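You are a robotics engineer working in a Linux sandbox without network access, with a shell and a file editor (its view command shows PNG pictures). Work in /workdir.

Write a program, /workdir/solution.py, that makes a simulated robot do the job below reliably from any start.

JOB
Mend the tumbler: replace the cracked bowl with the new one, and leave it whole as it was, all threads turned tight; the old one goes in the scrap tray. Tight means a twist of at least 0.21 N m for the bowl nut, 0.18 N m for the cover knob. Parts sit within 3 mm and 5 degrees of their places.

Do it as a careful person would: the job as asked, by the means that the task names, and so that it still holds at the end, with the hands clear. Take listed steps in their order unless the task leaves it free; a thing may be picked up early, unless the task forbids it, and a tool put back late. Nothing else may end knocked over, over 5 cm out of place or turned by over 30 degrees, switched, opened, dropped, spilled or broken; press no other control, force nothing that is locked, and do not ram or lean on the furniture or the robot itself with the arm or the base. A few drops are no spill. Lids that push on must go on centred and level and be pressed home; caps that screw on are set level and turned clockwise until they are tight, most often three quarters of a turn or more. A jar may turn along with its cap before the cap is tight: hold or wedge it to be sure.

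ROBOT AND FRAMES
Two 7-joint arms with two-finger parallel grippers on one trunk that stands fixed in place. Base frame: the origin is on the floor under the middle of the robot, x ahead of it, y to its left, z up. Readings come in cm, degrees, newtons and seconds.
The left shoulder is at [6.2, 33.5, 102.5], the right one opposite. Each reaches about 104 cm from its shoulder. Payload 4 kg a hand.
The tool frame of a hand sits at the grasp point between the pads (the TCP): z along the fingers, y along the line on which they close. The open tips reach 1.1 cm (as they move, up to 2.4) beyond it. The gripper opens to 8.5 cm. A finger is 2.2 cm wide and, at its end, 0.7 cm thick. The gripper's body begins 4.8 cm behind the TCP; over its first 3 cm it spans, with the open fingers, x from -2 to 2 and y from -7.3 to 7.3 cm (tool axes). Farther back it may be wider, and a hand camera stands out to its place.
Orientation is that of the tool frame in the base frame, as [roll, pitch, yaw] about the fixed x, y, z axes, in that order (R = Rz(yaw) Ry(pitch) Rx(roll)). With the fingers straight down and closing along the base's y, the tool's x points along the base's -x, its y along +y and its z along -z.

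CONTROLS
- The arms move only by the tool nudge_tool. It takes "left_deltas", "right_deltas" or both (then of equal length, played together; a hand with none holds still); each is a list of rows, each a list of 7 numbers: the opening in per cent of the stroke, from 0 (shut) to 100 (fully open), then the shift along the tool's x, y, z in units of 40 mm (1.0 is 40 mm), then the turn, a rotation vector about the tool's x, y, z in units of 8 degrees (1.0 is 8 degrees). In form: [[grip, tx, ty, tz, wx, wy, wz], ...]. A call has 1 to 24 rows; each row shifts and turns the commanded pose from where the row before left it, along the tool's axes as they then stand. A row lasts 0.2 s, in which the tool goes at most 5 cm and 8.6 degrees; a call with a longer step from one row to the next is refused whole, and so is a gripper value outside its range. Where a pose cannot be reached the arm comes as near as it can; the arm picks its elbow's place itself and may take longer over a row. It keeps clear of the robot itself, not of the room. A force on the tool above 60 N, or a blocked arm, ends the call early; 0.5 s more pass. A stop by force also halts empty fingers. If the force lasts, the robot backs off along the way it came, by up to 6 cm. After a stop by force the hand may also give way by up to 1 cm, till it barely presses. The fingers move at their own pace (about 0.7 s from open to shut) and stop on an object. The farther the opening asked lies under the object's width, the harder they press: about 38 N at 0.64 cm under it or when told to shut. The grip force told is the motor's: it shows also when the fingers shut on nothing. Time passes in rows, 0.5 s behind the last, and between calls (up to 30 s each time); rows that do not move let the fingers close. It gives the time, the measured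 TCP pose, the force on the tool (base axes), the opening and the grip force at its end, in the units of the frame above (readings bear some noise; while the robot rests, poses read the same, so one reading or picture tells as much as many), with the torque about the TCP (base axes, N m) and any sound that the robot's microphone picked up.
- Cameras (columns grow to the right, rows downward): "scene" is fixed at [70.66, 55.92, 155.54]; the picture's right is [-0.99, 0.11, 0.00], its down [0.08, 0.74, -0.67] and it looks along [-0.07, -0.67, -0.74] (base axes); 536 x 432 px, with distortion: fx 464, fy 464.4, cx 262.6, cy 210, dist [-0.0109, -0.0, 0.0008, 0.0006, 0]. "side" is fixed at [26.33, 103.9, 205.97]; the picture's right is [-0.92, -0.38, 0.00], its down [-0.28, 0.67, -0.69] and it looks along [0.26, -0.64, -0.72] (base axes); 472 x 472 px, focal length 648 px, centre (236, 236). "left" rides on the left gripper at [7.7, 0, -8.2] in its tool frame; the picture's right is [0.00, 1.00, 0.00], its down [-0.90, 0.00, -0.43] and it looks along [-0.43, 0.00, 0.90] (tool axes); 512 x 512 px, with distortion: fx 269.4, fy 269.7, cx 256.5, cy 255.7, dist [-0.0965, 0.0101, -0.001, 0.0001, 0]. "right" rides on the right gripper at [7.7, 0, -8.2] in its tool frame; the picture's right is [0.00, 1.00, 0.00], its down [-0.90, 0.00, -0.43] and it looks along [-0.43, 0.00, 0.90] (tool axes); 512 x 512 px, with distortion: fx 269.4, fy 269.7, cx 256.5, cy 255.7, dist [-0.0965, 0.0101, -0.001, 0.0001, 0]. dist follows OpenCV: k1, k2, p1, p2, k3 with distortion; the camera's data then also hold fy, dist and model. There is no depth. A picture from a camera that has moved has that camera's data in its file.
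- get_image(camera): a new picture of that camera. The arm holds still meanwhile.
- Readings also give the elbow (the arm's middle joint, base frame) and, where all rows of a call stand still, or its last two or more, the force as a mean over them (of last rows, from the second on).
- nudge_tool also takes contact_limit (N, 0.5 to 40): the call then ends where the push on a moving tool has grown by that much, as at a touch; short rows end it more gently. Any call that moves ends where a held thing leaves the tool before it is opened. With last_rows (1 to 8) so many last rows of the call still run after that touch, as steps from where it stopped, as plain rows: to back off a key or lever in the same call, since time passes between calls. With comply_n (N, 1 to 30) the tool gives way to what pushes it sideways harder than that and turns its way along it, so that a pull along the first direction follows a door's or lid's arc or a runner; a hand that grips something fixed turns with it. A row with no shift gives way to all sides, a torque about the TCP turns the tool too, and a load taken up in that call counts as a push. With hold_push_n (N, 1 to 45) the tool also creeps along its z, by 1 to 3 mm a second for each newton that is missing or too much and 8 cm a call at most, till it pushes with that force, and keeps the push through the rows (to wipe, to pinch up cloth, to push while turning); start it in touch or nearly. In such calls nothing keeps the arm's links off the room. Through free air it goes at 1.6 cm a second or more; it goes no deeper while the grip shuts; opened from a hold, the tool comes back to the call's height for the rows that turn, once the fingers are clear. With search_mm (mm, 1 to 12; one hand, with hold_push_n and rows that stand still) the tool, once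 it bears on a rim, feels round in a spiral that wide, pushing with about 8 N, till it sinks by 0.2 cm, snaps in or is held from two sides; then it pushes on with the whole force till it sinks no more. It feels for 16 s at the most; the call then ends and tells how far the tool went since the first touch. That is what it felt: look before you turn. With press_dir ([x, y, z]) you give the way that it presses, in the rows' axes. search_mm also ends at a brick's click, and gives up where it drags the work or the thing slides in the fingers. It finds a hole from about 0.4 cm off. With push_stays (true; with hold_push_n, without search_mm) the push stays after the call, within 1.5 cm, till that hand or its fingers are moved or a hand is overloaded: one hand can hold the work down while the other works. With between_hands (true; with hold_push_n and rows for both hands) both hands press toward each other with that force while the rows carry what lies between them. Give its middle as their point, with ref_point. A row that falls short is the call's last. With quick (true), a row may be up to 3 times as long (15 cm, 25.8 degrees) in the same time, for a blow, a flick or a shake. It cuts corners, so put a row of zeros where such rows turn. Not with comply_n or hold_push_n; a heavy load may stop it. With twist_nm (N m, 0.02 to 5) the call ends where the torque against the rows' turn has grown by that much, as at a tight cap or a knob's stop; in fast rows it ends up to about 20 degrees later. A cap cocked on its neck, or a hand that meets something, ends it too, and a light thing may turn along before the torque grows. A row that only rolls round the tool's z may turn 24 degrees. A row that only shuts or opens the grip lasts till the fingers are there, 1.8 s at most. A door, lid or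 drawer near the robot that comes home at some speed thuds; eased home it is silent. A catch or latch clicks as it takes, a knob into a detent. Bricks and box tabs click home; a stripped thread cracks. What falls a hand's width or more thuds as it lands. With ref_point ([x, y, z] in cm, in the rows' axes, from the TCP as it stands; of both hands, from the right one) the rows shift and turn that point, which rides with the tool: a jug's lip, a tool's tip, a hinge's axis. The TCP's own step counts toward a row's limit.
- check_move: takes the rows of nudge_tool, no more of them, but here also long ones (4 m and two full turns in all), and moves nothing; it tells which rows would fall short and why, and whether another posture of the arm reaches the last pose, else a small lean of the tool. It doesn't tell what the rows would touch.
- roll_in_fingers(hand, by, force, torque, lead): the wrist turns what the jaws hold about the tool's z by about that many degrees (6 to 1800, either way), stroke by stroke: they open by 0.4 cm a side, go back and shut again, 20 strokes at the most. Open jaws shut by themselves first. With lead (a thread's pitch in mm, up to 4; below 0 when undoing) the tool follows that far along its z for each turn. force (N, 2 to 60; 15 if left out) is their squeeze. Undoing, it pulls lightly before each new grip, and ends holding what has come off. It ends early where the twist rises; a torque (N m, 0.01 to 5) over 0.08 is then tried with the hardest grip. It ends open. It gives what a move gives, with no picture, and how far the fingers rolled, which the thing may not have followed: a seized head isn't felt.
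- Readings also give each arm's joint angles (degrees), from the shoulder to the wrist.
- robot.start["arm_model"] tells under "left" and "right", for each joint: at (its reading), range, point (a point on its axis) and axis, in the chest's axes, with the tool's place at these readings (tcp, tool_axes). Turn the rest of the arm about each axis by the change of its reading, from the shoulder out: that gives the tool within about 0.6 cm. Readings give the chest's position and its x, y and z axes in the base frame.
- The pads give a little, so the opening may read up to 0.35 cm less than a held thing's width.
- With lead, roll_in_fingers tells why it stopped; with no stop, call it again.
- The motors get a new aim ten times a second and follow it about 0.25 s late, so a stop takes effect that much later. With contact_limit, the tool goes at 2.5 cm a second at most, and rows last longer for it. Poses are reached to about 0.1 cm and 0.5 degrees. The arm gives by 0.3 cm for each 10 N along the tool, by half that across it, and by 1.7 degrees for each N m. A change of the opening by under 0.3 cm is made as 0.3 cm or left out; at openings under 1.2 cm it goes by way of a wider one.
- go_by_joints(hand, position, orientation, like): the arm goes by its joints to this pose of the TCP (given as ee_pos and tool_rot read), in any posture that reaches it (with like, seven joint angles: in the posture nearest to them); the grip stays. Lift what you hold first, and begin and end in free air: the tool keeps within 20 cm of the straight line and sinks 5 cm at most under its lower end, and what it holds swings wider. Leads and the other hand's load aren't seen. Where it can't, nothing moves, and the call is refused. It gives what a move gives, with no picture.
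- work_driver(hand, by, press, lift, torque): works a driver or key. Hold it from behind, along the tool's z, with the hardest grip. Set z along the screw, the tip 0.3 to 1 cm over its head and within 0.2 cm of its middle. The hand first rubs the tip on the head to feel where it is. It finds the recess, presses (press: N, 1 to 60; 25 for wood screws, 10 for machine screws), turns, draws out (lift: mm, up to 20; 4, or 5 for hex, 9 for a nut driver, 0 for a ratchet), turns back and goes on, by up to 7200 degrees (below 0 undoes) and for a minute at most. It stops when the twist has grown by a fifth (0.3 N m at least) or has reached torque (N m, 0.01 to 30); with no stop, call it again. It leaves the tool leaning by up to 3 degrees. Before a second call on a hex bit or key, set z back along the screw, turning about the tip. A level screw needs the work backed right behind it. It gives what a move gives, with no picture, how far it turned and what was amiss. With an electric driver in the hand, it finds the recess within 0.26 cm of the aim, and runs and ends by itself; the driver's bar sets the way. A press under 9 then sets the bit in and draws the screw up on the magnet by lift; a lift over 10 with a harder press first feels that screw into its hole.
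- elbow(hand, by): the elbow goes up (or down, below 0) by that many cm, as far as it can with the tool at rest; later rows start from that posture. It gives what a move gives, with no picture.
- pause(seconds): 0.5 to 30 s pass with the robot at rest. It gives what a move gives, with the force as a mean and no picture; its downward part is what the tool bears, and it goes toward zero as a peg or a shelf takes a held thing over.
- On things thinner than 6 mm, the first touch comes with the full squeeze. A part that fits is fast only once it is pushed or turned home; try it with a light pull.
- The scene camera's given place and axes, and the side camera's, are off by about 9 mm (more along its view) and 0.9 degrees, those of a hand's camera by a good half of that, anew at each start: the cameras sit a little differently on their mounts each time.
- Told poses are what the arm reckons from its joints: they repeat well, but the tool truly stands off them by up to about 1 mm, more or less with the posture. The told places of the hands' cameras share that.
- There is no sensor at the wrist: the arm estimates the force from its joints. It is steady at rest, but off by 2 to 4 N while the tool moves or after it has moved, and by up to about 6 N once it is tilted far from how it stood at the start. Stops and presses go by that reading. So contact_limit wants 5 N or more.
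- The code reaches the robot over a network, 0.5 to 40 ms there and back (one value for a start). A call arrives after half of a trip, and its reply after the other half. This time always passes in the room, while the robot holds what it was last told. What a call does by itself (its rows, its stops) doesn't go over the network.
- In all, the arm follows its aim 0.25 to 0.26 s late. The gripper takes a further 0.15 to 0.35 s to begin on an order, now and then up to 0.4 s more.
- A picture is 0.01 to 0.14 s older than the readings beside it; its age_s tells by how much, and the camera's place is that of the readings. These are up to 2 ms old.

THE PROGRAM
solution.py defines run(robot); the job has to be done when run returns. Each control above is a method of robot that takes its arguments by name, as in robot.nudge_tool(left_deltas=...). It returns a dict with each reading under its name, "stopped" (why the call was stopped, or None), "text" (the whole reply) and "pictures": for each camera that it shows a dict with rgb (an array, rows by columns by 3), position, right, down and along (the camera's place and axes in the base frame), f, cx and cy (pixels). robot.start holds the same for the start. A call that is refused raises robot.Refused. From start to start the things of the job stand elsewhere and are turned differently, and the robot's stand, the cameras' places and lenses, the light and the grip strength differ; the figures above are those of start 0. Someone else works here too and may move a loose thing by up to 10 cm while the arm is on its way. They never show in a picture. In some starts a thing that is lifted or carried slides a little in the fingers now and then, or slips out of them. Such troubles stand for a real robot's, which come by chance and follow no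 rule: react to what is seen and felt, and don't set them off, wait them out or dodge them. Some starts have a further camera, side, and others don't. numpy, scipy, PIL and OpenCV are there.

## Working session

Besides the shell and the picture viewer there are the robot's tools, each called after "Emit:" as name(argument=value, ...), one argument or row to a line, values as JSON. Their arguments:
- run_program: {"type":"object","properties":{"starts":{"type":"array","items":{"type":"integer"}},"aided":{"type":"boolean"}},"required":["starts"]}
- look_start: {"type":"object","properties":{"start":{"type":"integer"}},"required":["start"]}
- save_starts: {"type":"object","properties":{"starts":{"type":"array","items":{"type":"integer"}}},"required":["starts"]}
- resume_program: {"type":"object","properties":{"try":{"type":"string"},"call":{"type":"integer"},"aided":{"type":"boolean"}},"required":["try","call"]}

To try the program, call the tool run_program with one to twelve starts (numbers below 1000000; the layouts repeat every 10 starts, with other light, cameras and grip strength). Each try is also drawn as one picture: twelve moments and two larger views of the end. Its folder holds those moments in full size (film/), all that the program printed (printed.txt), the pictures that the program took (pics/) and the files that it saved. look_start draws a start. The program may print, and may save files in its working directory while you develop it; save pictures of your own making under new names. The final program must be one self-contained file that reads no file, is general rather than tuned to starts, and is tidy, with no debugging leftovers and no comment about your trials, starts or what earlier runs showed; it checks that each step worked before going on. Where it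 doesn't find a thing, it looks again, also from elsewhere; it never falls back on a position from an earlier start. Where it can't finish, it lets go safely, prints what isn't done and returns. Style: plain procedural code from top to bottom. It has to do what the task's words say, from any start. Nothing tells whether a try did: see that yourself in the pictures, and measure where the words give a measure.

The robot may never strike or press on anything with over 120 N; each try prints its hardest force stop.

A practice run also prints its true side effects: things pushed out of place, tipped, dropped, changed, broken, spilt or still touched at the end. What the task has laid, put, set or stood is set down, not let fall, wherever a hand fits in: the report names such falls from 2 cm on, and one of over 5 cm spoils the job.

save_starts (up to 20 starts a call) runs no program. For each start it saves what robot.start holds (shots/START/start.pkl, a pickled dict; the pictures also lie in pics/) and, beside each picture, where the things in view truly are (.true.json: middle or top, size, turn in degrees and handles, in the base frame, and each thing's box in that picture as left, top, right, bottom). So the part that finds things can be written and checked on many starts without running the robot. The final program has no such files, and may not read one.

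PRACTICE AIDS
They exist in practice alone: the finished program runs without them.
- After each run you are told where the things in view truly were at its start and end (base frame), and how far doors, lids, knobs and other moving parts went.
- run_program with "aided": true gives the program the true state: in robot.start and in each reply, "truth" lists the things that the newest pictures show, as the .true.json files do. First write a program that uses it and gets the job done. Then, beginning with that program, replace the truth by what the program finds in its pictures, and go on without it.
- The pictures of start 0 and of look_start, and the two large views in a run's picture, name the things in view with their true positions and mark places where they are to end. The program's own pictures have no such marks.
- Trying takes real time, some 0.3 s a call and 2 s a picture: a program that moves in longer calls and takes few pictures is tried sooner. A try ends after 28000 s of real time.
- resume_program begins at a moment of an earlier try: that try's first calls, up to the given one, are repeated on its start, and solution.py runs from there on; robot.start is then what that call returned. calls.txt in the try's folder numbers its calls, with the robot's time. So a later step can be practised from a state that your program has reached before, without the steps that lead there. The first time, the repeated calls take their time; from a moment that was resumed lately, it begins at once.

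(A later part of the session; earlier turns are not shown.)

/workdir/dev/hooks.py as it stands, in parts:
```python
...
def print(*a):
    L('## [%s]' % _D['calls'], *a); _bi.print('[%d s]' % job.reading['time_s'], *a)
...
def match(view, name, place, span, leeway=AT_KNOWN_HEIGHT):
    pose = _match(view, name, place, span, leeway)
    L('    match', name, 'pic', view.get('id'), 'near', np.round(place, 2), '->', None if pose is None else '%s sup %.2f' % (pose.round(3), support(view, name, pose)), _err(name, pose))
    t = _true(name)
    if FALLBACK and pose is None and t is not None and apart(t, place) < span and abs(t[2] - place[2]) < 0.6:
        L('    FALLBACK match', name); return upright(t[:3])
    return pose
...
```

```bash
cd /workdir; sed -n '/ \. 688 /,/ \. 742 /p' runs/009_start21/log.txt | cut -c1-200; python3 - <<'EOF'
import re,numpy as np
for s in (20,21,22,23):
    runs=[];cur=[]
    for l in open(f'/workdir/runs/009_start{s}/log.txt'):
        m=re.match(r'   \. \d+ pause T \[(.*?)\] F \[(.*?)\]',l)
        if m: cur.append([float(x) for x in (m.group(1)+','+m.group(2)).split(',')])
        elif l.startswith('   . '):
            if len(cur)>=10: runs.append(np.array(cur))
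            cur=[]
    print(s,len(runs),np.mean([r.std(0,ddof=1) for r in runs],0).round(3),'idle means',np.round([r[:,2].mean() for r in runs if len(r)==12],2))
    print('  autocorr',np.mean([np.corrcoef(r[1:,2],r[:-1,2])[0,1] for r in runs]))
EOF
```

```text
   . 688 n x24 g20 [0.0, 0.0, 0.06, 0.0, 0.0, 276.93] {'twist_nm': 0.15} t1082 p[70.18, -12.1, 92.47] r[-179.9, -0.4, 167.6] F[2.1, -0.3, 1.1] T-0.18 w2.99 STOP stopped in row 2 (right hand): the torq
   . 689 n x1 g45 [0.0, 0.0, 0.0, 0.0, 0.0, 0.0]  t1083 p[70.18, -12.1, 92.47] r[-179.9, -0.4, 168.1] F[1.9, -0.6, 1.2] T0.18 w3.84  
   . 690 n x6 g45 [0.0, 0.0, 0.0, 0.0, 0.0, 129.61]  t1086 p[70.16, -12.11, 92.54] r[-179.6, 0.4, 38.6] F[1.0, -1.1, 2.0] T0.06 w3.84  
   . 691 n x1 g45 [0.02, -0.02, 0.08, 0.0, 0.0, 0.0]  t1087 p[70.16, -12.12, 92.4] r[-179.6, 0.4, 38.9] F[1.1, -1.7, 2.1] T0.11 w3.84  
   . 692 n x1 g20 [0.0, 0.0, 0.0, 0.0, 0.0, 0.0]  t1088 p[70.2, -12.06, 92.39] r[-179.6, 0.4, 38.4] F[0.9, -1.0, 1.1] T-0.04 w2.99  
   . 693 n x1 g45 [0.0, 0.0, 0.0, 0.0, 0.0, 0.0]  t1089 p[70.19, -12.05, 92.4] r[-179.9, 0.4, 38.4] F[1.3, -1.4, 1.0] T-0.04 w3.84  
   . 694 pause T [0.33, 0.13, -0.05] F [1.4, -1.4, 1.0]
   . 695 pause T [0.31, 0.12, -0.04] F [1.4, -1.4, 1.0]
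   . 696 pause T [0.32, 0.11, -0.03] F [1.3, -1.4, 1.1]
   . 697 pause T [0.32, 0.11, -0.04] F [1.4, -1.5, 1.0]
   . 698 pause T [0.32, 0.1, -0.04] F [1.3, -1.4, 1.1]
   . 699 pause T [0.32, 0.11, -0.04] F [1.2, -1.4, 1.1]
   . 700 pause T [0.3, 0.11, -0.06] F [1.3, -1.4, 1.0]
   . 701 pause T [0.33, 0.11, -0.04] F [1.3, -1.4, 1.0]
   . 702 pause T [0.3, 0.11, -0.06] F [1.3, -1.4, 1.1]
   . 703 pause T [0.3, 0.11, -0.04] F [1.3, -1.4, 1.0]
   . 704 pause T [0.32, 0.1, -0.04] F [1.3, -1.4, 1.0]
   . 705 pause T [0.31, 0.1, -0.04] F [1.2, -1.4, 1.0]
  TWIST -0.043 (12) yaw 38.4
   . 706 n x1 g20 [0.0, 0.0, 0.0, 0.0, 0.0, 0.0]  t1102 p[70.19, -12.05, 92.39] r[-179.9, 0.5, 38.4] F[0.7, -1.4, 1.5] T-0.02 w2.99  
   . 707 n x2 g20 [0.0, 0.0, 0.0, 0.0, 0.0, 4.0]  t1103 p[70.21, -12.04, 92.39] r[-179.9, 0.5, 35.2] F[2.2, -2.4, 2.5] T0.26 w2.99  
   . 708 pause T [0.37, 0.49, 0.08] F [2.7, -2.2, 2.3]
   . 709 pause T [0.45, 0.45, -0.04] F [3.1, -2.6, 2.3]
   . 710 pause T [0.08, 0.2, 0.03] F [2.0, -2.2, 2.3]
  TWIST 0.023 (3) yaw 34.7
   . 711 n x2 g20 [0.0, 0.0, 0.0, 0.0, 0.0, 4.0]  t1107 p[70.21, -12.05, 92.39] r[-179.9, 0.4, 31.0] F[2.1, -1.1, 1.5] T0.28 w2.99  
   . 712 pause T [0.07, 0.33, 0.19] F [1.4, -0.5, 2.1]
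   . 713 pause T [0.13, 0.42, 0.05] F [1.7, -0.4, 2.0]
   . 714 pause T [0.28, 0.48, -0.04] F [2.4, -0.8, 1.4]
  TWIST 0.067 (3) yaw 30.5
   . 715 n x2 g20 [0.0, 0.0, 0.0, 0.0, 0.0, 4.0]  t1111 p[70.21, -12.06, 92.38] r[-179.9, 0.3, 27.0] F[4.0, -0.3, 2.1] T0.28 w2.96  
   . 716 pause T [0.35, 0.44, 0.16] F [4.9, 0.0, 2.0]
   . 717 pause T [0.23, 0.38, 0.14] F [4.2, 0.6, 1.9]
   . 718 pause T [0.09, 0.32, 0.18] F [3.8, 0.8, 2.2]
  TWIST 0.160 (3) yaw 26.6
   . 719 n x2 g20 [0.0, 0.0, 0.0, 0.0, 0.0, 4.0]  t1115 p[70.18, -12.07, 92.38] r[-179.9, 0.3, 23.4] F[1.7, -1.9, 2.0] T0.34 w2.92  
   . 720 pause T [0.08, 0.22, 0.25] F [1.5, -2.3, 1.8]
   . 721 pause T [0.46, 0.34, 0.08] F [1.2, -2.2, 2.3]
   . 722 pause T [-0.09, 0.11, 0.14] F [1.8, -1.4, 1.7]
  TWIST 0.157 (3) yaw 23.0
   . 723 n x2 g20 [0.0, 0.0, 0.0, 0.0, 0.0, 4.0]  t1119 p[70.21, -12.06, 92.38] r[-179.9, 0.3, 19.2] F[1.5, -2.2, 1.8] T0.61 w2.96  
   . 724 pause T [0.21, 0.18, 0.56] F [1.7, -1.2, 1.7]
   . 725 pause T [0.33, 0.28, 0.34] F [1.9, -2.3, 1.8]
   . 726 pause T [0.16, 0.1, 0.31] F [1.1, -1.9, 2.3]
  TWIST 0.403 (3) yaw 18.7
   . 727 pause T [0.15, 0.23, 0.38] F [1.6, -1.0, 1.7]
   . 728 pause T [0.57, 0.25, 0.23] F [2.2, -2.1, 1.8]
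   . 729 pause T [0.26, 0.13, 0.22] F [1.2, -2.3, 2.0]
   . 730 pause T [0.05, 0.17, 0.38] F [1.2, -1.1, 1.8]
   . 731 pause T [0.58, 0.24, 0.21] F [2.2, -2.2, 1.9]
   . 732 pause T [0.26, 0.08, 0.23] F [1.0, -2.2, 1.9]
   . 733 pause T [0.07, 0.18, 0.36] F [1.0, -1.2, 1.8]
   . 734 pause T [0.59, 0.22, 0.21] F [2.0, -2.2, 1.8]
   . 735 pause T [0.22, 0.11, 0.24] F [0.9, -2.1, 2.0]
   . 736 pause T [0.31, 0.25, 0.36] F [1.9, -1.2, 1.8]
  TWIST 0.282 (10) yaw 18.7
## [736] The nut is tight: 0.33 N m.
   . 737 n x1 g55 [0.0, 0.0, 0.0, 0.0, 0.0, 0.0]  t1134 p[70.2, -12.06, 92.4] r[180.0, 0.3, 18.7] F[1.0, -1.6, 1.6] T0.07 w4.69  
   . 738 n x12 g55 [-0.03, 0.0, -5.71, 0.0, 0.0, 0.0] {'contact_limit': 12} t1137 p[70.22, -12.07, 98.16] r[180.0, 0.3, 18.6] F[0.6, -0.5, 0.8] T0.09 w4.69  
   . 739 n x3 g55 [-7.86, -0.22, 0.08, 0.0, 0.3, 0.08]  t1138 p[62.67, -14.4, 98.11] r[-179.9, 0.1, 18.7] F[0.7, -0.4, 1.5] T0.01 w4.69  
  pic 43 (call 740) put_on/on_rod/look_down
    match new bowl pic 43 near [ 70.15 -12.08  83.41] -> [ 69.958 -12.152  83.3    -0.     -0.      0.   ] sup 0.89 err [-0.14  0.05 -0.2 ]
    match nut pic 43 near [ 70.15 -12.08  89.91] -> [ 70.046 -12.116  89.792  -0.      0.      0.   ] sup 0.81 err [-0.15  0.08 -0.21]
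   . 741 n x3 g55 [7.83, 0.2, -0.01, -0.1, 0.1, 0.18]  t1139 p[70.09, -12.04, 98.11] r[179.8, 0.3, 18.2] F[0.1, -2.4, 1.6] T0.19 w4.69  
  pic 44 (call 742) persist/put_on/on_rod
    match nut pic 44 near [ 70.05 -12.12  89.79] -> [ 70.144 -12.092  89.793   0.      0.      0.   ] sup 0.87 err [-0.06  0.11 -0.21]
  TRI nut [ 70.062 -12.121  89.658   0.      0.      0.   ] sup 0.80 0.82 err [-0.14  0.08 -0.34] axis [ 70.153 -12.082] base [ 70.2 -12.2  74.    0. ]
STEP put_on cover call 742 t 1139.4 cpu 22 axis [ 70.062 -12.121  73.91 ] table 73.91034284352371 mount [ 7.79   0.202 -7.224 -0.352 -0.341  1.525]
   . 743 n x6 g55 [-8.51, 14.28, -0.18, -0.79, 5.51, 13.78]  t1141 p[64.9, -27.91, 98.05] r[179.8, -5.6, 4.5] F[1.6, -0.1, 0.8] T0.13 w4.69  
   . 744 n x5 g55 [-4.2, 7.5, 11.76, -0.6, 2.39, 6.74]  t1143 p[62.37, -35.62, 85.87] r[-179.9, -8.0, -2.3] F[0.8, 0.0, 2.7] T0.12 w4.69  
  pic 45 (call 745) pick_up/locate/look_down
    match cover pic 45 near [ 69.   -36.    74.81] -> [ 69.052 -36.116  74.884  -0.      0.      0.   ] sup 1.00 err [ 0.05  0.18 -0.02]
   . 746 n x3 g55 [6.44, 0.22, 0.86, -0.11, 0.0, 0.08]  t1144 p[68.87, -36.02, 85.86] r[179.9, -7.8, -2.3] F[1.0, -0.4, 2.3] T0.21 w4.69  
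  pic 46 (call 747) slide_onto_rod/pick_up/locate
    match cover pic 46 near [ 69.05 -36.12  74.88] -> [ 69.087 -36.202  74.799  -0.      0.      0.   ] sup 0.99 err [ 0.09  0.1  -0.1 ]
  TRI cover [ 69.071 -36.151  74.847   0.001  -0.004   0.   ] sup 1.00 0.99 err [ 0.07  0.15 -0.05] axis [ 70.062 -12.121] base [ 70.2 -12.2  74.    0. ]
   . 748 n x13 g55 [-0.77, -0.01, 5.61, 0.0, 0.0, 0.0] {'contact_limit': 7} t1148 p[68.9, -36.03, 80.24] r[-180.0, -8.0, -2.3] F[3.0, -0.1, 3.9] T0.23 w4.69  
   . 749 n x1 g55 [-0.07, 0.11, 0.34, -0.02, 0.0, 0.11]  t1148 p[68.85, -36.13, 79.9] r[-180.0, -8.0, -2.3] F[2.5, 0.1, 4.6] T0.09 w4.69  
   . 750 n x1 g20 [0.0, 0.0, 0.0, 0.0, 0.0, 0.0]  t1150 p[68.85, -36.13, 79.91] r[179.9, -8.0, -2.3] F[2.0, -0.2, 4.9] T0.12 w2.96  
  pic 47 (call 751) slide_onto_rod/held_pose/held_pose
    match cover pic 47 near [ 69.07 -36.15  74.81] -> [ 69.02  -36.157  74.791   0.004   0.001   0.   ] sup 1.00 err [ 0.02  0.14 -0.11]
  HELD cover (array([-0.053,  0.011,  0.012]), array([ 0.143,  0.   , -0.99 ])) true (array([-0.052,  0.155, -0.098]), np.float64(0.0))
   . 752 n x17 g20 [1.14, 0.01, -8.12, 0.0, 0.0, 0.0] {'contact_limit': 12} t1154 p[68.9, -36.15, 88.25] r[-180.0, -8.0, -2.3] F[0.8, -1.5, -0.8] T0.03 w2.96  
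   . 753 n x5 g20 [2.0, -7.32, -11.9, 0.82, -0.0, -6.31]  t1155 p[69.2, -28.73, 100.26] r[179.5, -7.8, 3.9] F[1.6, 0.0, 0.6] T0.03 w2.96  
   . 754 n x6 g20 [3.47, -16.13, 0.35, 2.51, 0.26, -14.47]  t1157 p[69.83, -12.21, 100.4] r[-179.8, -8.4, 18.6] F[1.6, 0.0, 0.2] T0.15 w2.96  
   . 755 n x1 g20 [0.01, -0.01, 0.09, -0.21, -0.4, 0.09]  t1158 p[69.86, -12.24, 100.24] r[-179.9, -7.9, 18.5] F[2.8, -0.7, 0.4] T0.06 w2.96  
   . 756 n x1 g20 [0.02, -0.05, -0.07, -0.1, 0.1, -0.01]  t1158 p[69.92, -12.21, 100.3] r[-179.9, -7.8, 18.5] F[2.8, -1.2, 0.6] T0.25 w2.96  
   . 757 n x1 g20 [-0.06, -0.04, -0.02, -0.1, 0.2, -0.01]  t1159 p[69.77, -12.17, 100.32] r[-179.9, -7.9, 18.5] F[1.8, -1.3, 0.4] T0.14 w2.96  
  pic 48 (call 758) slide_onto_rod/held_pose/held_pose
    match cover pic 48 near [ 69.97 -12.09  95.22] -> [ 69.923 -12.12   95.199   0.007  -0.      0.   ] sup 1.00 err [-0.08  0.08 -0.1 ]
  HELD cover (array([-0.054,  0.01 ,  0.013]), array([ 0.143,  0.001, -0.99 ])) true (array([ 0.007,  0.11 , -0.08 ]), np.float64(0.0))
   . 759 n x24 g20 [-0.81, 0.01, 5.81, 0.0, 0.0, 0.0] {'contact_limit': 6} t1165 p[69.91, -12.1, 94.91] r[179.9, -8.2, 18.5] F[1.6, -0.5, 4.5] T0.17 w2.96 STOP stopped in row 24 (right hand): the forc
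  LOWER cover onto 89.81 above 0.00
   . 760 n x1 g55 [0.0, 0.0, 0.0, 0.0, 0.0, 0.0]  t1166 p[69.91, -12.1, 94.91] r[179.9, -8.2, 18.5] F[1.6, -0.3, 4.3] T0.16 w4.69  
   . 761 n x7 g55 [0.46, 0.01, -3.17, 0.0, 0.0, 0.0] {'contact_limit': 12} t1168 p[69.93, -12.15, 98.09] r[179.9, -8.2, 18.5] F[1.5, 0.3, 0.7] T0.08 w4.69  
   . 762 n x3 g55 [-7.61, -0.19, -0.75, 0.1, -8.2, -0.02]  t1169 p[62.57, -14.35, 98.18] r[180.0, -0.3, 18.5] F[2.1, 0.3, -0.3] T0.0 w4.69  
  pic 49 (call 763) put_on/on_rod/look_down
    match cover pic 49 near [ 70.06 -12.12  89.81] -> [ 70.044 -11.939  89.869   0.     -0.      0.   ] sup 0.92 err [-0.06  0.16 -0.03]
    match cover pic 49 near [ 70.06 -12.12  89.81] -> [ 70.044 -11.939  89.869   0.     -0.      0.   ] sup 0.92 err [-0.06  0.16 -0.03]
   . 764 n x3 g55 [7.81, 0.26, 0.1, 0.0, -0.3, -0.01]  t1170 p[70.1, -12.05, 98.02] r[179.9, 0.3, 18.5] F[0.7, -1.0, 1.8] T-0.03 w4.69  
  pic 50 (call 765) persist/put_on/on_rod
    match cover pic 50 near [ 70.04 -11.94  89.87] -> [ 70.159 -11.995  89.877   0.     -0.      0.   ] sup 0.90 err [ 0.06  0.1  -0.02]
  TRI cover [ 70.103 -11.967  89.869   0.009  -0.006   0.   ] sup 0.92 0.91 err [ 0.    0.13 -0.03] axis [ 70.062 -12.121] base [ 70.2 -12.2  74.    0. ]
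STEP put_on knob call 765 t 1170.5 cpu 23 axis [ 70.062 -12.121  73.91 ] table 73.91034284352371 mount [ 7.79   0.202 -7.224 -0.352 -0.341  1.525]
   . 766 n x6 g55 [-16.23, 4.87, -0.02, 0.08, 0.19, 5.76]  t1173 p[55.79, -21.34, 98.14] r[180.0, 0.1, 12.7] F[0.0, -0.4, 1.2] T0.11 w4.69  
   . 767 n x6 g55 [-8.29, 3.19, 12.24, 0.0, 0.1, 3.01]  t1174 p[48.34, -26.12, 85.82] r[179.8, 0.1, 9.9] F[1.5, -0.3, 1.3] T0.06 w4.69  
  pic 51 (call 768) pick_up/locate/look_down
    match knob pic 51 near [ 56.   -25.    73.91] -> [ 55.767 -24.938  74.051  -0.      0.      2.151] sup 0.93 err [-0.13  0.06  0.05]
   . 769 n x3 g55 [7.52, 0.11, -0.1, 0.2, 0.1, 0.1]  t1176 p[55.79, -24.95, 85.96] r[-179.8, 0.2, 9.4] F[0.2, -0.4, 0.7] T0.08 w4.69  
   . 770 n x11 g55 [0.02, 0.02, 5.36, 0.0, 0.0, 0.0] {'contact_limit': 6} t1178 p[55.8, -24.94, 80.53] r[-179.8, 0.1, 9.4] F[2.1, -0.1, 2.3] T0.08 w4.69  
  pic 52 (call 771) slide_onto_rod/pick_up/locate
    match knob pic 52 near [ 55.77 -24.94  74.05] -> [ 55.95  -24.973  74.05    0.      0.      2.174] sup 0.70 err [0.05 0.03 0.05]
  TRI knob [ 55.755 -24.964  73.806  -0.      0.      2.155] sup 0.85 0.72 err [-0.14  0.04 -0.19] axis [ 70.062 -12.121] base [ 70.2 -12.2  74.    0. ]
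   . 772 n x9 g55 [0.01, 0.01, 3.77, 0.0, 0.0, 0.0] {'contact_limit': 7} t1181 p[55.78, -24.89, 76.74] r[-179.8, 0.1, 9.4] F[2.0, -0.9, 3.1] T0.2 w4.69  
   . 773 n x1 g55 [-0.04, 0.07, 0.28, -0.2, 0.1, -0.37]  t1182 p[55.75, -24.99, 76.49] r[179.8, 0.0, 9.9] F[1.8, -1.0, 2.3] T0.09 w4.69  
   . 774 n x1 g55 [0.01, -0.02, 0.03, 0.2, -0.0, 0.13]  t1182 p[55.79, -24.91, 76.48] r[-179.6, -0.4, 9.9] F[2.3, -0.7, 2.0] T0.15 w4.69  
   . 775 n x1 g55 [-0.04, 0.05, 0.02, -0.4, -0.4, 0.13]  t1183 p[55.74, -25.0, 76.42] r[179.7, 0.3, 9.8] F[1.0, -0.3, 1.9] T0.13 w4.69  
   . 776 n x1 g55 [0.02, -0.03, -0.04, 0.3, 0.3, 0.03]  t1184 p[55.77, -25.01, 76.53] r[179.8, -0.2, 9.8] F[0.2, -0.8, 1.3] T0.1 w4.69  
   . 777 n x1 g20 [0.0, 0.0, 0.0, 0.0, 0.0, 0.0]  t1185 p[55.72, -24.93, 76.54] r[-179.7, -0.1, 9.8] F[0.8, -1.3, 1.8] T0.14 w2.99  
  pic 53 (call 778) slide_onto_rod/held_pose/held_pose
    match knob pic 53 near [ 55.75 -24.91  73.91] -> None true [ 55.9 -25.   74. ] ttilt 1.0
    FALLBACK match knob
  HELD knob (array([ 0.137,  0.113, -0.09 ]), array([ 0.002, -0.005, -1.   ])) true (array([ 0.137,  0.113, -0.09 ]), np.float64(1.0))
   . 779 n x19 g20 [0.02, -0.05, -9.1, 0.0, 0.0, 0.0] {'contact_limit': 12} t1190 p[55.74, -25.01, 85.66] r[-179.7, -0.1, 9.9] F[2.2, -0.4, -1.1] T0.13 w2.99  
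   . 780 n x5 g20 [2.02, -1.3, -12.17, -0.04, -0.01, -0.97]  t1191 p[57.51, -23.37, 97.85] r[-179.9, 0.0, 10.4] F[1.1, 0.2, 0.3] T0.03 w2.99  
   . 781 n x6 g20 [14.83, -7.93, 0.02, -0.1, -0.01, -8.11]  t1193 p[69.99, -12.12, 97.79] r[179.8, -0.2, 18.4] F[1.6, -0.8, 1.2] T0.18 w2.99  
   . 782 n x1 g20 [0.04, 0.02, -0.05, 0.2, -0.2, -0.11]  t1194 p[70.01, -12.15, 97.83] r[-179.7, 0.1, 18.8] F[1.0, -1.7, 2.2] T0.06 w2.99  
   . 783 n x1 g20 [0.03, -0.01, -0.01, -0.3, 0.1, 0.29]  t1194 p[70.08, -12.07, 97.82] r[179.8, 0.0, 18.9] F[0.8, -1.0, 3.4] T0.0 w2.99  
   . 784 n x1 g20 [-0.06, 0.04, -0.02, 0.2, -0.0, 0.39]  t1195 p[70.01, -12.13, 97.94] r[179.8, 0.0, 18.4] F[0.5, -0.1, 1.8] T0.1 w2.99  
  pic 54 (call 785) slide_onto_rod/held_pose/held_pose
    match knob pic 54 near [ 70.04 -12.13  95.31] -> [ 69.903 -12.189  95.311   0.      0.      2.933] sup 0.65 err [-0.3   0.01 -0.09] ttilt 1.0
  HELD knob (array([-0.144,  0.013, -0.   ]), array([ 0.   ,  0.003, -1.   ])) true (array([ 0.134,  0.118, -0.089]), np.float64(1.0))
## [785] Setback: the knob has slid in the fingers.
   . 786 n x6 g20 [-15.04, 7.57, 0.12, 0.18, -0.01, 7.57]  t1197 p[57.4, -23.28, 97.69] r[-179.6, 0.3, 10.9] F[1.7, -1.1, 1.1] T0.07 w2.99  
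   . 787 n x5 g20 [-1.91, 1.41, 12.05, -0.4, 0.3, 1.13]  t1198 p[55.81, -25.08, 85.67] r[179.6, -0.2, 9.4] F[1.7, 0.0, 2.1] T0.13 w2.99  
   . 788 n x16 g20 [-0.03, -0.05, 7.63, 0.0, 0.0, 0.0] {'contact_limit': 6} t1202 p[55.86, -25.06, 77.99] r[179.6, -0.2, 9.4] F[1.0, -1.6, 2.5] T0.06 w2.99  
   . 789 n x13 g20 [-0.01, -0.02, 3.05, 0.0, 0.0, 0.0] {'contact_limit': 6} t1204 p[55.87, -25.08, 76.53] r[179.6, -0.2, 9.4] F[1.0, -1.6, 4.4] T0.12 w2.99 STOP stopped in row 9 (right hand): the forc
  LOWER knob onto 73.91 above -0.01
   . 790 n x1 g55 [0.0, 0.0, 0.0, 0.0, 0.0, 0.0]  t1206 p[55.88, -25.08, 76.52] r[179.6, -0.2, 9.4] F[1.3, -1.6, 3.9] T0.12 w4.69  
   . 791 n x19 g55 [0.03, 0.07, -9.39, 0.0, 0.0, 0.0] {'contact_limit': 12} t1210 p[55.82, -25.04, 85.84] r[179.6, -0.2, 9.4] F[0.9, -0.6, 0.7] T0.05 w4.69  
   . 792 n x3 g55 [-7.84, -0.25, -0.09, 0.4, -0.2, -0.37]  t1211 p[48.05, -26.05, 85.95] r[-179.8, -0.1, 9.8] F[2.2, -1.2, 0.2] T0.07 w4.69  
  pic 55 (call 793) pick_up/locate/look_down
    match knob pic 55 near [ 55.76 -24.96  73.91] -> [ 56.034 -25.041  74.094  -0.     -0.      2.081] sup 0.89 err [-0.07  0.06  0.09]
   . 794 n x3 g55 [8.04, 0.36, 0.05, -0.2, -0.1, 0.17]  t1212 p[56.03, -25.1, 85.8] r[-179.9, 0.3, 9.8] F[-1.2, -0.3, 1.3] T0.11 w4.69  
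   . 795 n x11 g55 [0.03, 0.01, 5.16, 0.0, 0.0, 0.0] {'contact_limit': 6} t1215 p[56.07, -25.12, 80.69] r[-179.9, 0.1, 9.8] F[1.1, -0.7, 3.2] T0.08 w4.69  
  pic 56 (call 796) slide_onto_rod/pick_up/locate
    match knob pic 56 near [ 56.03 -25.04  74.09] -> [ 56.138 -25.094  74.093  -0.      0.      2.035] sup 0.67 err [0.04 0.01 0.09]
< truncated lines 148-204 >
....07] r[-179.8, 0.1, 9.5] F[1.5, -2.2, 3.5] T0.19 w2.99  
   . 839 n x13 g20 [0.01, 0.01, 3.19, 0.0, 0.0, 0.0] {'contact_limit': 6} t1278 p[56.0, -25.09, 76.47] r[-179.8, 0.0, 9.5] F[1.5, -0.9, 2.8] T0.13 w2.99 STOP stopped in row 9 (right hand): the force o
  LOWER knob onto 73.91 above -0.01
   . 840 n x1 g55 [0.0, 0.0, 0.0, 0.0, 0.0, 0.0]  t1280 p[56.0, -25.09, 76.47] r[-179.8, 0.0, 9.5] F[1.7, -0.9, 2.3] T0.12 w4.62  
   . 841 n x19 g55 [0.0, -0.03, -9.44, 0.0, 0.0, 0.0] {'contact_limit': 12} t1284 p[56.07, -25.1, 86.02] r[-179.8, 0.0, 9.6] F[2.3, -1.3, -0.5] T0.0 w4.62  
   . 842 n x3 g55 [-7.88, -0.18, 0.11, -0.2, 0.0, 0.07]  t1285 p[48.19, -26.2, 85.92] r[-179.7, -0.2, 9.5] F[2.1, -1.4, 1.6] T0.09 w4.62  
  pic 63 (call 843) pick_up/locate/look_down
    match knob pic 63 near [ 55.98 -25.14  73.91] -> [ 56.031 -24.999  74.136  -0.      0.      2.11 ] sup 0.93 err [0.03 0.1  0.14]
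   . 844 n x3 g55 [7.93, 0.12, 0.03, -0.3, -0.2, -0.18]  t1286 p[56.02, -25.08, 85.74] r[179.6, 0.4, 9.5] F[-0.9, -1.0, 0.8] T0.08 w4.62  
   . 845 n x1 g55 [0.02, -0.08, -0.17, 0.4, 0.4, -0.18]  t1287 p[55.95, -24.94, 85.93] r[179.9, -0.2, 9.5] F[0.5, -1.7, 0.2] T0.01 w4.62  
   . 846 n x11 g55 [-0.02, -0.01, 5.24, 0.0, 0.0, 0.0] {'contact_limit': 6} t1290 p[56.06, -24.93, 80.65] r[179.9, -0.2, 9.5] F[0.4, -0.2, 2.3] T0.07 w4.62  
  pic 64 (call 847) slide_onto_rod/pick_up/locate
    match knob pic 64 near [ 56.03 -25.    74.14] -> [ 56.173 -25.037  74.136  -0.      0.      2.141] sup 0.61 err [0.17 0.06 0.14]
  TRI knob [ 56.027 -25.017  73.959  -0.      0.      2.107] sup 0.89 0.61 err [ 0.03  0.08 -0.04] axis [ 70.062 -12.121] base [ 70.2 -12.2  74.    0. ]
   . 848 n x9 g55 [-0.01, -0.01, 3.89, 0.0, 0.0, 0.0] {'contact_limit': 7} t1292 p[56.09, -24.97, 76.79] r[179.9, -0.2, 9.5] F[0.5, -1.4, 1.1] T0.01 w4.62  
   . 849 n x1 g55 [-0.07, 0.04, 0.33, 0.1, -0.2, -0.16]  t1293 p[55.94, -24.99, 76.46] r[-179.8, -0.1, 10.0] F[1.2, -0.8, 1.4] T0.01 w4.62  
   . 850 n x1 g55 [0.08, 0.04, -0.0, -0.2, -0.1, 0.34]  t1294 p[56.1, -25.05, 76.47] r[-179.9, -0.1, 9.4] F[1.1, -0.3, 2.3] T0.13 w4.62  
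   . 851 n x1 g55 [-0.07, -0.04, 0.01, -0.1, -0.1, -0.26]  t1294 p[55.98, -24.98, 76.5] r[180.0, 0.4, 9.9] F[0.9, -0.2, 1.7] T0.12 w4.62  
   . 852 n x1 g55 [0.04, 0.04, 0.04, 0.0, 0.4, 0.24]  t1295 p[56.07, -25.07, 76.44] r[179.7, -0.3, 9.4] F[0.6, -1.1, 2.1] T0.14 w4.62  
   . 853 n x1 g20 [0.0, 0.0, 0.0, 0.0, 0.0, 0.0]  t1297 p[56.07, -25.07, 76.44] r[179.7, -0.3, 9.4] F[0.6, -1.1, 2.2] T0.12 w2.99  
  pic 65 (call 854) slide_onto_rod/held_pose/held_pose
    match knob pic 65 near [ 56.04 -25.09  73.91] -> None true [ 56.  -25.2  74. ] ttilt 1.0
    FALLBACK match knob
  HELD knob (array([-0.056,  0.104, -0.089]), array([ 0.005,  0.005, -1.   ])) true (array([-0.056,  0.104, -0.089]), np.float64(1.0))
   . 855 n x19 g20 [0.05, 0.05, -9.1, 0.0, 0.0, 0.0] {'contact_limit': 12} t1301 p[56.06, -25.0, 85.59] r[179.7, -0.3, 9.5] F[0.7, -1.4, -1.4] T0.04 w2.99  
   . 856 n x5 g20 [2.03, -1.2, -12.15, 0.04, -0.03, -1.02]  t1303 p[57.74, -23.52, 97.75] r[-179.9, -0.2, 10.5] F[2.0, -0.8, 2.8] T0.06 w2.99  
   . 857 n x6 g20 [14.73, -8.12, 0.05, -0.09, -0.21, -8.01]  t1305 p[70.17, -12.04, 97.65] r[179.9, 0.3, 18.3] F[0.6, -1.8, 0.3] T0.01 w2.99  
   . 858 n x1 g20 [-0.08, 0.04, -0.09, 0.1, 0.3, -0.21]  t1306 p[70.03, -12.07, 97.78] r[179.9, -0.3, 18.9] F[0.7, -1.0, 0.4] T0.14 w2.99  
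   . 859 n x1 g20 [0.06, 0.06, 0.04, 0.1, -0.3, 0.39]  t1306 p[70.09, -12.17, 97.65] r[179.9, -0.2, 18.4] F[1.4, -0.1, 0.9] T0.12 w2.99  
   . 860 n x1 g20 [0.04, -0.05, -0.09, 0.1, -0.2, -0.11]  t1307 p[70.17, -12.08, 97.76] r[179.8, 0.3, 18.3] F[1.5, -1.8, 0.2] T0.05 w2.99  
  pic 66 (call 861) slide_onto_rod/held_pose/held_pose
    match knob pic 66 near [ 70.12 -12.11  95.23] -> [ 69.863 -12.191  95.231   0.     -0.      2.956] sup 0.67 err [-0.24  0.01 -0.07] ttilt 1.0
  HELD knob (array([-0.265, -0.   ,  0.001]), array([-0.005,  0.003, -1.   ])) true (array([-0.044,  0.083, -0.068]), np.float64(1.0))
## [861] Setback: the knob has slid in the fingers.
   . 862 n x6 g20 [-14.89, 7.72, 0.09, 0.2, 0.25, 7.58]  t1309 p[57.74, -23.49, 97.73] r[-179.7, -0.1, 11.1] F[1.1, 0.7, 1.0] T0.08 w2.99  
   . 863 n x5 g20 [-1.93, 1.23, 12.19, -0.3, -0.1, 1.44]  t1311 p[56.08, -24.99, 85.53] r[179.7, 0.3, 9.5] F[0.9, -1.5, 1.5] T0.06 w2.99  
   . 864 n x16 g20 [0.04, -0.04, 7.59, 0.0, 0.0, 0.0] {'contact_limit': 6} t1314 p[56.09, -24.98, 77.95] r[179.7, 0.3, 9.5] F[0.7, -1.6, 2.7] T0.07 w2.99  
   . 865 n x13 g20 [0.02, -0.02, 3.11, 0.0, 0.0, 0.0] {'contact_limit': 6} t1317 p[56.07, -24.96, 76.44] r[179.7, 0.3, 9.5] F[0.6, -1.0, 2.7] T0.12 w2.96 STOP stopped in row 9 (right hand): the force 
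  LOWER knob onto 73.91 above 0.00
   . 866 n x1 g55 [0.0, 0.0, 0.0, 0.0, 0.0, 0.0]  t1318 p[56.07, -24.95, 76.43] r[179.7, 0.3, 9.5] F[0.7, -0.7, 2.2] T0.12 w4.62  
   . 867 n x19 g55 [-0.05, 0.05, -9.48, 0.0, 0.0, 0.0] {'contact_limit': 12} t1322 p[56.1, -24.97, 85.95] r[179.7, 0.3, 9.5] F[1.7, 0.3, -0.3] T0.09 w4.62  
   . 868 n x3 g55 [-7.87, -0.15, 0.07, 0.3, 0.3, -0.16]  t1323 p[48.33, -26.1, 85.91] r[180.0, -0.3, 9.6] F[1.1, -1.1, 1.4] T-0.03 w4.62  
  pic 67 (call 869) pick_up/locate/look_down
    match knob pic 67 near [ 56.03 -25.02  73.91] -> [ 55.944 -24.923  74.111  -0.     -0.      2.113] sup 0.96 err [-0.06  0.08  0.11]
   . 870 n x3 g55 [7.7, 0.12, 0.03, 0.0, -0.3, -0.18]  t1324 p[56.0, -24.94, 85.82] r[-179.7, 0.2, 10.0] F[1.0, -2.2, 1.7] T-0.05 w4.62  
   . 871 n x11 g55 [0.02, 0.03, 5.16, 0.0, 0.0, 0.0] {'contact_limit': 6} t1327 p[55.99, -24.99, 80.64] r[-179.6, 0.0, 10.0] F[1.7, -0.4, 2.8] T-0.03 w4.62  
  pic 68 (call 872) slide_onto_rod/pick_up/locate
    match knob pic 68 near [ 55.94 -24.92  74.11] -> [ 56.132 -24.917  74.111   0.      0.      2.133] sup 0.74 err [0.13 0.08 0.11]
  TRI knob [ 55.935 -24.932  73.876  -0.      0.      2.106] sup 0.93 0.70 err [-0.07  0.07 -0.12] axis [ 70.062 -12.121] base [ 70.2 -12.2  74.    0. ]
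   . 873 n x9 g55 [0.0, 0.03, 3.88, 0.0, 0.0, 0.0] {'contact_limit': 7} t1330 p[55.9, -24.92, 76.78] r[-179.6, 0.1, 9.9] F[1.0, -1.8, 3.2] T0.25 w4.62  
   . 874 n x1 g55 [0.03, 0.02, 0.32, -0.4, 0.1, 0.12]  t1331 p[55.98, -24.98, 76.45] r[179.9, -0.1, 9.5] F[1.5, -0.4, 2.5] T0.13 w4.62  
   . 875 n x1 g55 [-0.04, -0.05, -0.01, 0.1, -0.1, -0.27]  t1331 p[55.91, -24.89, 76.43] r[179.9, -0.1, 10.0] F[1.6, -1.3, 2.6] T0.12 w4.62  
   . 876 n x1 g55 [0.02, 0.05, -0.03, 0.1, -0.1, 0.23]  t1332 p[55.92, -24.9, 76.55] r[179.9, -0.1, 10.0] F[2.0, -0.7, 1.9] T0.2 w4.62  
   . 877 n x1 g55 [0.01, 0.03, 0.09, 0.1, -0.1, 0.23]  t1333 p[55.97, -25.0, 76.45] r[-179.8, 0.6, 9.5] F[0.7, -0.9, 2.5] T0.0 w4.62  
   . 878 n x1 g20 [0.0, 0.0, 0.0, 0.0, 0.0, 0.0]  t1334 p[55.97, -24.99, 76.45] r[-179.8, 0.6, 9.5] F[0.9, -0.9, 2.7] T0.03 w2.96  
  pic 69 (call 879) slide_onto_rod/held_pose/held_pose
    match knob pic 69 near [ 55.94 -24.99  73.91] -> [ 55.933 -25.002  73.91    0.     -0.      1.985] sup 0.55 err [-0.07  0.1  -0.09]
  HELD knob (array([-0.013,  0.015, -0.   ]), array([-0.01 , -0.003, -1.   ])) true (array([ 0.035,  0.122, -0.091]), np.float64(0.0))
   . 880 n x19 g20 [-0.1, -0.03, -9.1, 0.0, 0.0, 0.0] {'contact_limit': 12} t1338 p[55.84, -25.01, 85.56] r[-179.8, 0.6, 9.5] F[1.0, -0.3, -1.0] T0.09 w2.96  
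   . 881 n x5 g20 [1.87, -1.29, -12.21, -0.03, 0.07, -1.1]  t1340 p[57.52, -23.42, 97.77] r[-179.9, 0.3, 10.4] F[0.6, -2.4, 0.8] T0.07 w2.96  
   . 882 n x6 g20 [14.86, -7.98, -0.02, -0.12, 0.29, -8.11]  t1342 p[70.01, -12.11, 97.69] r[179.9, 0.0, 18.7] F[0.7, -1.2, 1.3] T0.09 w2.96  
   . 883 n x1 g20 [0.04, 0.03, -0.06, 0.1, -0.0, 0.19]  t1342 p[69.99, -12.12, 97.74] r[179.9, 0.0, 18.7] F[1.1, -1.6, 1.0] T0.07 w2.96  
   . 884 n x1 g20 [0.07, 0.02, -0.01, 0.1, -0.0, 0.19]  t1343 p[70.16, -12.14, 97.79] r[-179.6, 0.1, 18.1] F[1.2, -0.3, -0.2] T-0.05 w2.96  
   . 885 n x1 g20 [-0.09, -0.05, 0.04, -0.4, 0.1, -0.41]  t1344 p[70.01, -12.16, 97.79] r[179.9, 0.0, 18.7] F[2.4, -0.5, 0.6] T0.16 w2.96  
  pic 70 (call 886) slide_onto_rod/held_pose/held_pose
    match knob pic 70 near [ 70.01 -12.16  95.25] -> [ 69.803 -12.231  95.25   -0.     -0.      3.044] sup 0.66 err [-0.3  -0.03 -0.05] ttilt 1.0
  HELD knob (array([-0.22 , -0.004, -0.   ]), array([-0.   ,  0.002, -1.   ])) true (array([ 0.071,  0.062, -0.05 ]), np.float64(1.0))
## [886] Setback: the knob has slid in the fingers.
   . 887 n x6 g20 [-14.88, 7.51, 0.05, 0.09, -0.01, 7.83]  t1346 p[57.6, -23.3, 97.68] r[-180.0, -0.3, 10.7] F[2.0, -1.1, 1.2] T0.02 w2.96  
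   . 888 n x5 g20 [-1.97, 1.31, 12.12, -0.0, -0.3, 0.93]  t1348 p[55.92, -25.02, 85.55] r[180.0, 0.2, 9.8] F[1.6, 0.0, 0.9] T0.08 w2.96  
   . 889 n x16 g20 [0.03, -0.0, 7.6, 0.0, 0.0, 0.0] {'contact_limit': 6} t1351 p[55.95, -24.99, 77.99] r[180.0, 0.2, 9.8] F[1.3, -1.4, 2.2] T0.05 w2.96  
   . 890 n x13 g20 [0.01, -0.0, 3.14, 0.0, 0.0, 0.0] {'contact_limit': 6} t1354 p[55.99, -25.02, 76.43] r[179.9, 0.2, 9.8] F[2.2, -1.6, 1.7] T0.13 w2.96 STOP stopped in row 10 (right hand): the force 
  LOWER knob onto 73.91 above -0.02
   . 891 n x1 g55 [0.0, 0.0, 0.0, 0.0, 0.0, 0.0]  t1355 p[55.99, -25.01, 76.43] r[179.9, 0.2, 9.8] F[2.2, -1.5, 1.1] T0.13 w4.62  
   . 892 n x19 g55 [-0.03, 0.02, -9.48, 0.0, 0.0, 0.0] {'contact_limit': 12} t1359 p[56.01, -24.98, 85.94] r[179.9, 0.1, 9.8] F[1.6, 0.2, -0.4] T-0.03 w4.62  
   . 893 n x3 g55 [-7.86, -0.26, 0.04, 0.1, 0.1, 0.03]  t1360 p[48.16, -26.03, 85.92] r[180.0, 0.0, 9.8] F[3.2, -0.5, 1.7] T0.12 w4.62  
  pic 71 (call 894) pick_up/locate/look_down
    match knob pic 71 near [ 55.93 -24.93  73.91] -> [ 55.942 -24.961  74.067  -0.     -0.      2.143] sup 0.89 err [-0.06  0.14  0.07]
   . 895 n x3 g55 [7.85, 0.27, 0.01, 0.0, -0.0, 0.06]  t1362 p[55.98, -25.0, 85.83] r[179.9, 0.3, 9.8] F[0.6, -0.9, 1.5] T0.08 w4.62  
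   . 896 n x11 g55 [0.03, -0.01, 5.21, 0.0, 0.0, 0.0] {'contact_limit': 6} t1364 p[55.99, -24.98, 80.71] r[179.9, 0.2, 9.8] F[1.9, -1.3, 3.1] T0.0 w4.62  
  pic 72 (call 897) slide_onto_rod/pick_up/locate
    match knob pic 72 near [ 55.94 -24.96  74.07] -> [ 56.079 -24.987  74.067  -0.      0.      2.063] sup 0.69 err [0.08 0.11 0.07]
  TRI knob [ 55.937 -24.979  73.886  -0.      0.      2.12 ] sup 0.85 0.69 err [-0.06  0.12 -0.11] axis [ 70.062 -12.121] base [ 70.2 -12.2  74.    0. ]
   . 898 n x9 g55 [0.01, -0.01, 3.95, 0.0, 0.0, 0.0] {'contact_limit': 7} t1367 p[55.96, -24.94, 76.78] r[-180.0, 0.2, 9.8] F[-0.7, -0.7, 2.5] T0.03 w4.62  
   . 899 n x1 g55 [-0.03, 0.03, 0.32, 0.0, 0.2, 0.08]  t1368 p[55.87, -24.99, 76.42] r[-180.0, -0.1, 9.8] F[0.0, -1.1, 1.9] T0.05 w4.62  
   . 900 n x1 g55 [0.07, 0.0, -0.04, -0.0, -0.1, 0.08]  t1368 p[55.96, -24.95, 76.48] r[-179.9, -0.2, 9.7] F[-0.3, -1.0, 1.5] T0.09 w4.62  
   . 901 n x1 g55 [-0.03, 0.02, 0.02, -0.1, -0.2, -0.02]  t1369 p[56.05, -25.05, 76.46] r[179.9, 0.2, 9.8] F[-1.4, 0.0, 1.8] T0.0 w4.62  
   . 902 n x1 g55 [-0.1, -0.09, -0.0, 0.1, 0.2, 0.08]  t1370 p[55.87, -24.93, 76.44] r[179.9, 0.2, 9.7] F[-0.2, -0.9, 2.1] T0.01 w4.62  
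   . 903 n x1 g20 [0.0, 0.0, 0.0, 0.0, 0.0, 0.0]  t1371 p[55.86, -24.91, 76.46] r[-179.9, -0.3, 9.8] F[1.1, -0.9, 3.2] T0.14 w2.96  
  pic 73 (call 904) slide_onto_rod/held_pose/held_pose
    match knob pic 73 near [ 55.92 -24.89  73.91] -> [ 55.954 -24.908  73.911   0.     -0.      1.957] sup 0.63 err [-0.05  0.09 -0.09]
  HELD knob (array([ 0.028,  0.019, -0.   ]), array([ 0.005, -0.002, -1.   ])) true (array([ 0.059,  0.117, -0.089]), np.float64(0.0))
   . 905 n x19 g20 [0.05, -0.02, -9.1, 0.0, 0.0, 0.0] {'contact_limit': 12} t1376 p[55.85, -24.95, 85.68] r[179.9, 0.1, 9.8] F[1.4, -2.6, -0.1] T0.1 w2.96  
   . 906 n x5 g20 [1.99, -1.23, -12.08, 0.19, 0.36, -1.07]  t1377 p[57.53, -23.36, 97.75] r[179.9, -0.2, 10.6] F[-0.1, 0.3, -1.2] T0.07 w2.96  
   . 907 n x6 g20 [14.8, -7.89, 0.01, 0.11, -0.19, -7.91]  t1379 p[70.06, -12.14, 97.83] r[-179.7, -0.3, 18.4] F[-0.2, -2.8, 0.9] T0.01 w2.96  
   . 908 n x1 g20 [-0.04, -0.02, 0.07, -0.3, -0.3, -0.11]  t1380 p[69.95, -12.17, 97.72] r[-179.8, -0.2, 18.4] F[2.8, -1.9, 1.2] T0.01 w2.96  
   . 909 n x1 g20 [0.07, -0.01, -0.04, -0.2, -0.2, -0.11]  t1380 p[70.06, -12.13, 97.82] r[179.7, 0.2, 18.9] F[1.0, -1.9, 1.9] T0.05 w2.96  
   . 910 n x1 g20 [-0.05, -0.01, 0.06, 0.3, 0.2, 0.39]  t1381 p[70.07, -12.12, 97.63] r[-179.8, 0.3, 18.3] F[0.7, -1.8, 1.1] T0.06 w2.96  
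  pic 74 (call 911) slide_onto_rod/held_pose/held_pose
    match knob pic 74 near [ 70.1  -12.1   95.08] -> [ 69.958 -12.167  95.08   -0.      0.      2.909] sup 0.62 err [-0.24  0.03 -0.12] ttilt 1.0
  HELD knob (array([-0.159,  0.018,  0.001]), array([-0.005, -0.003, -1.   ])) true (array([ 0.06 ,  0.125, -0.121]), np.float64(1.0))
## [911] Setback: the knob has slid in the fingers.
   . 912 n x6 g20 [-14.96, 7.64, -0.1, -0.16, 0.28, 7.53]  t1384 p[57.61, -23.39, 97.8] r[179.9, -0.2, 11.0] F[1.3, -1.4, 0.9] T0.13 w2.96  
   . 913 n x5 g20 [-2.01, 1.24, 12.24, 0.1, -0.2, 1.28]  t1385 p[55.96, -25.05, 85.57] r[-180.0, 0.2, 9.5] F[0.2, -0.3, 2.2] T0.17 w2.96  
   . 914 n x16 g20 [0.03, 0.0, 7.61, 0.0, 0.0, 0.0] {'contact_limit': 6} t1389 p[55.93, -24.98, 77.85] r[-180.0, 0.2, 9.6] F[1.9, -0.8, 3.4] T0.12 w2.96  
   . 915 n x12 g20 [0.01, 0.0, 2.99, 0.0, 0.0, 0.0] {'contact_limit': 6} t1391 p[55.94, -24.98, 76.47] r[-180.0, 0.2, 9.6] F[1.5, -2.1, 3.3] T0.05 w2.96 STOP stopped in row 8 (right hand): the force o
  LOWER knob onto 73.91 above 0.01
   . 916 n x1 g55 [0.0, 0.0, 0.0, 0.0, 0.0, 0.0]  t1393 p[55.86, -25.03, 76.47] r[-180.0, 0.2, 9.6] F[1.5, -2.1, 2.6] T0.26 w4.62  
## [916] Not done: screw the knob tight; check that the cracked bowl is still in the tray.
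STEP <lambda> None call 916 t 1393.4 cpu 27 axis [ 70.062 -12.121  73.91 ] table 73.91034284352371 mount [ 7.79   0.202 -7.224 -0.352 -0.341  1.525]
   . 917 n x19 g55 [-0.03, -0.0, -9.44, 0.0, 0.0, 0.0] {'contact_limit': 12} t1398 p[55.86, -25.11, 86.03] r[-180.0, 0.1, 9.6] F[1.5, -1.3, -0.4] T0.03 w4.62  
   . 918 n x14 g55 [-1.16, 1.01, -39.61, -3.34, 40.0, 9.21]  t1401 p[41.87, -26.95, 123.93] r[179.9, -40.2, -0.1] F[0.7, 0.4, 0.8] T0.23 w4.62  
  pic 75 (call 919) persist/<lambda>/survey
20 35 [0.095 0.055 0.043 0.321 0.279 0.215] idle means [-0.07 -0.04 -0.08  0.08  0.06 -0.07 -0.19 -0.08  0.15 -0.08  0.03  0.14
 -0.15 -0.05  0.04  0.1  -0.08]
  autocorr 0.11321857702499766
21 11 [0.075 0.038 0.03  0.195 0.207 0.121] idle means [ 0.02  0.14  0.14  0.18  0.05 -0.02 -0.04]
  autocorr 0.00926729230518102
22 59 [0.073 0.036 0.037 0.208 0.188 0.152] idle means [ 0.02  0.05 -0.03 -0.06 -0.05 -0.07 -0.13  0.01 -0.11  0.04 -0.04 -0.01
  0.06 -0.06 -0.08 -0.12 -0.14 -0.13 -0.04 -0.04 -0.02 -0.17 -0.1  -0.12
  0.   -0.09 -0.13 -0.09 -0.03 -0.04 -0.06 -0.04 -0.07 -0.12 -0.09 -0.07
  0.01 -0.1  -0.15 -0.15]
  autocorr -0.00966155886779542
23 19 [0.033 0.018 0.017 0.11  0.091 0.079] idle means [-0.03  0.01 -0.06  0.02 -0.14 -0.18 -0.13 -0.02 -0.01 -0.06 -0.03 -0.07
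  0.06 -0.12  0.01 -0.2 ]
  autocorr 0.04457761372771538
```

```bash
cd /workdir; ls runs/009_start21; sed -n 1,12p runs/009_start21/calls.txt | cut -c1-200; cat runs/009_start21/printed.txt | tail -20; ls runs/005_start0 runs/004_start0; 
```

```text
calls.txt
film
film.png
kept.pkl
log.txt
pics
printed.txt
solution.py
state_0.pkl
state_157.pkl
state_17.pkl
state_176.pkl
state_196.pkl
state_205.pkl
state_232.pkl
state_261.pkl
state_742.pkl
state_765.pkl
state_77.pkl
state_916.pkl
state_98.pkl
1 5.1 s nudge_tool
2 13.2 s go_by_joints
3 14.5 s nudge_tool
4 14.5 s get_image
5 18.4 s nudge_tool
6 19.1 s nudge_tool
7 19.1 s get_image
8 23.3 s nudge_tool
9 23.3 s get_image
10 26.3 s nudge_tool
11 26.3 s get_image
12 29.3 s nudge_tool
[1132 s] The nut is tight: 0.33 N m.
[1195 s] Setback: the knob has slid in the fingers.
[1231 s] Setback: the knob has slid in the fingers.
[1268 s] Setback: the knob has slid in the fingers.
[1307 s] Setback: the knob has slid in the fingers.
[1344 s] Setback: the knob has slid in the fingers.
[1381 s] Setback: the knob has slid in the fingers.
[1393 s] Not done: screw the knob tight; check that the cracked bowl is still in the tray.
runs/004_start0:
calls.txt
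film
film.png
pics
printed.txt
solution.py

runs/005_start0:
calls.txt
film
film.png
pics
printed.txt
solution.py
```

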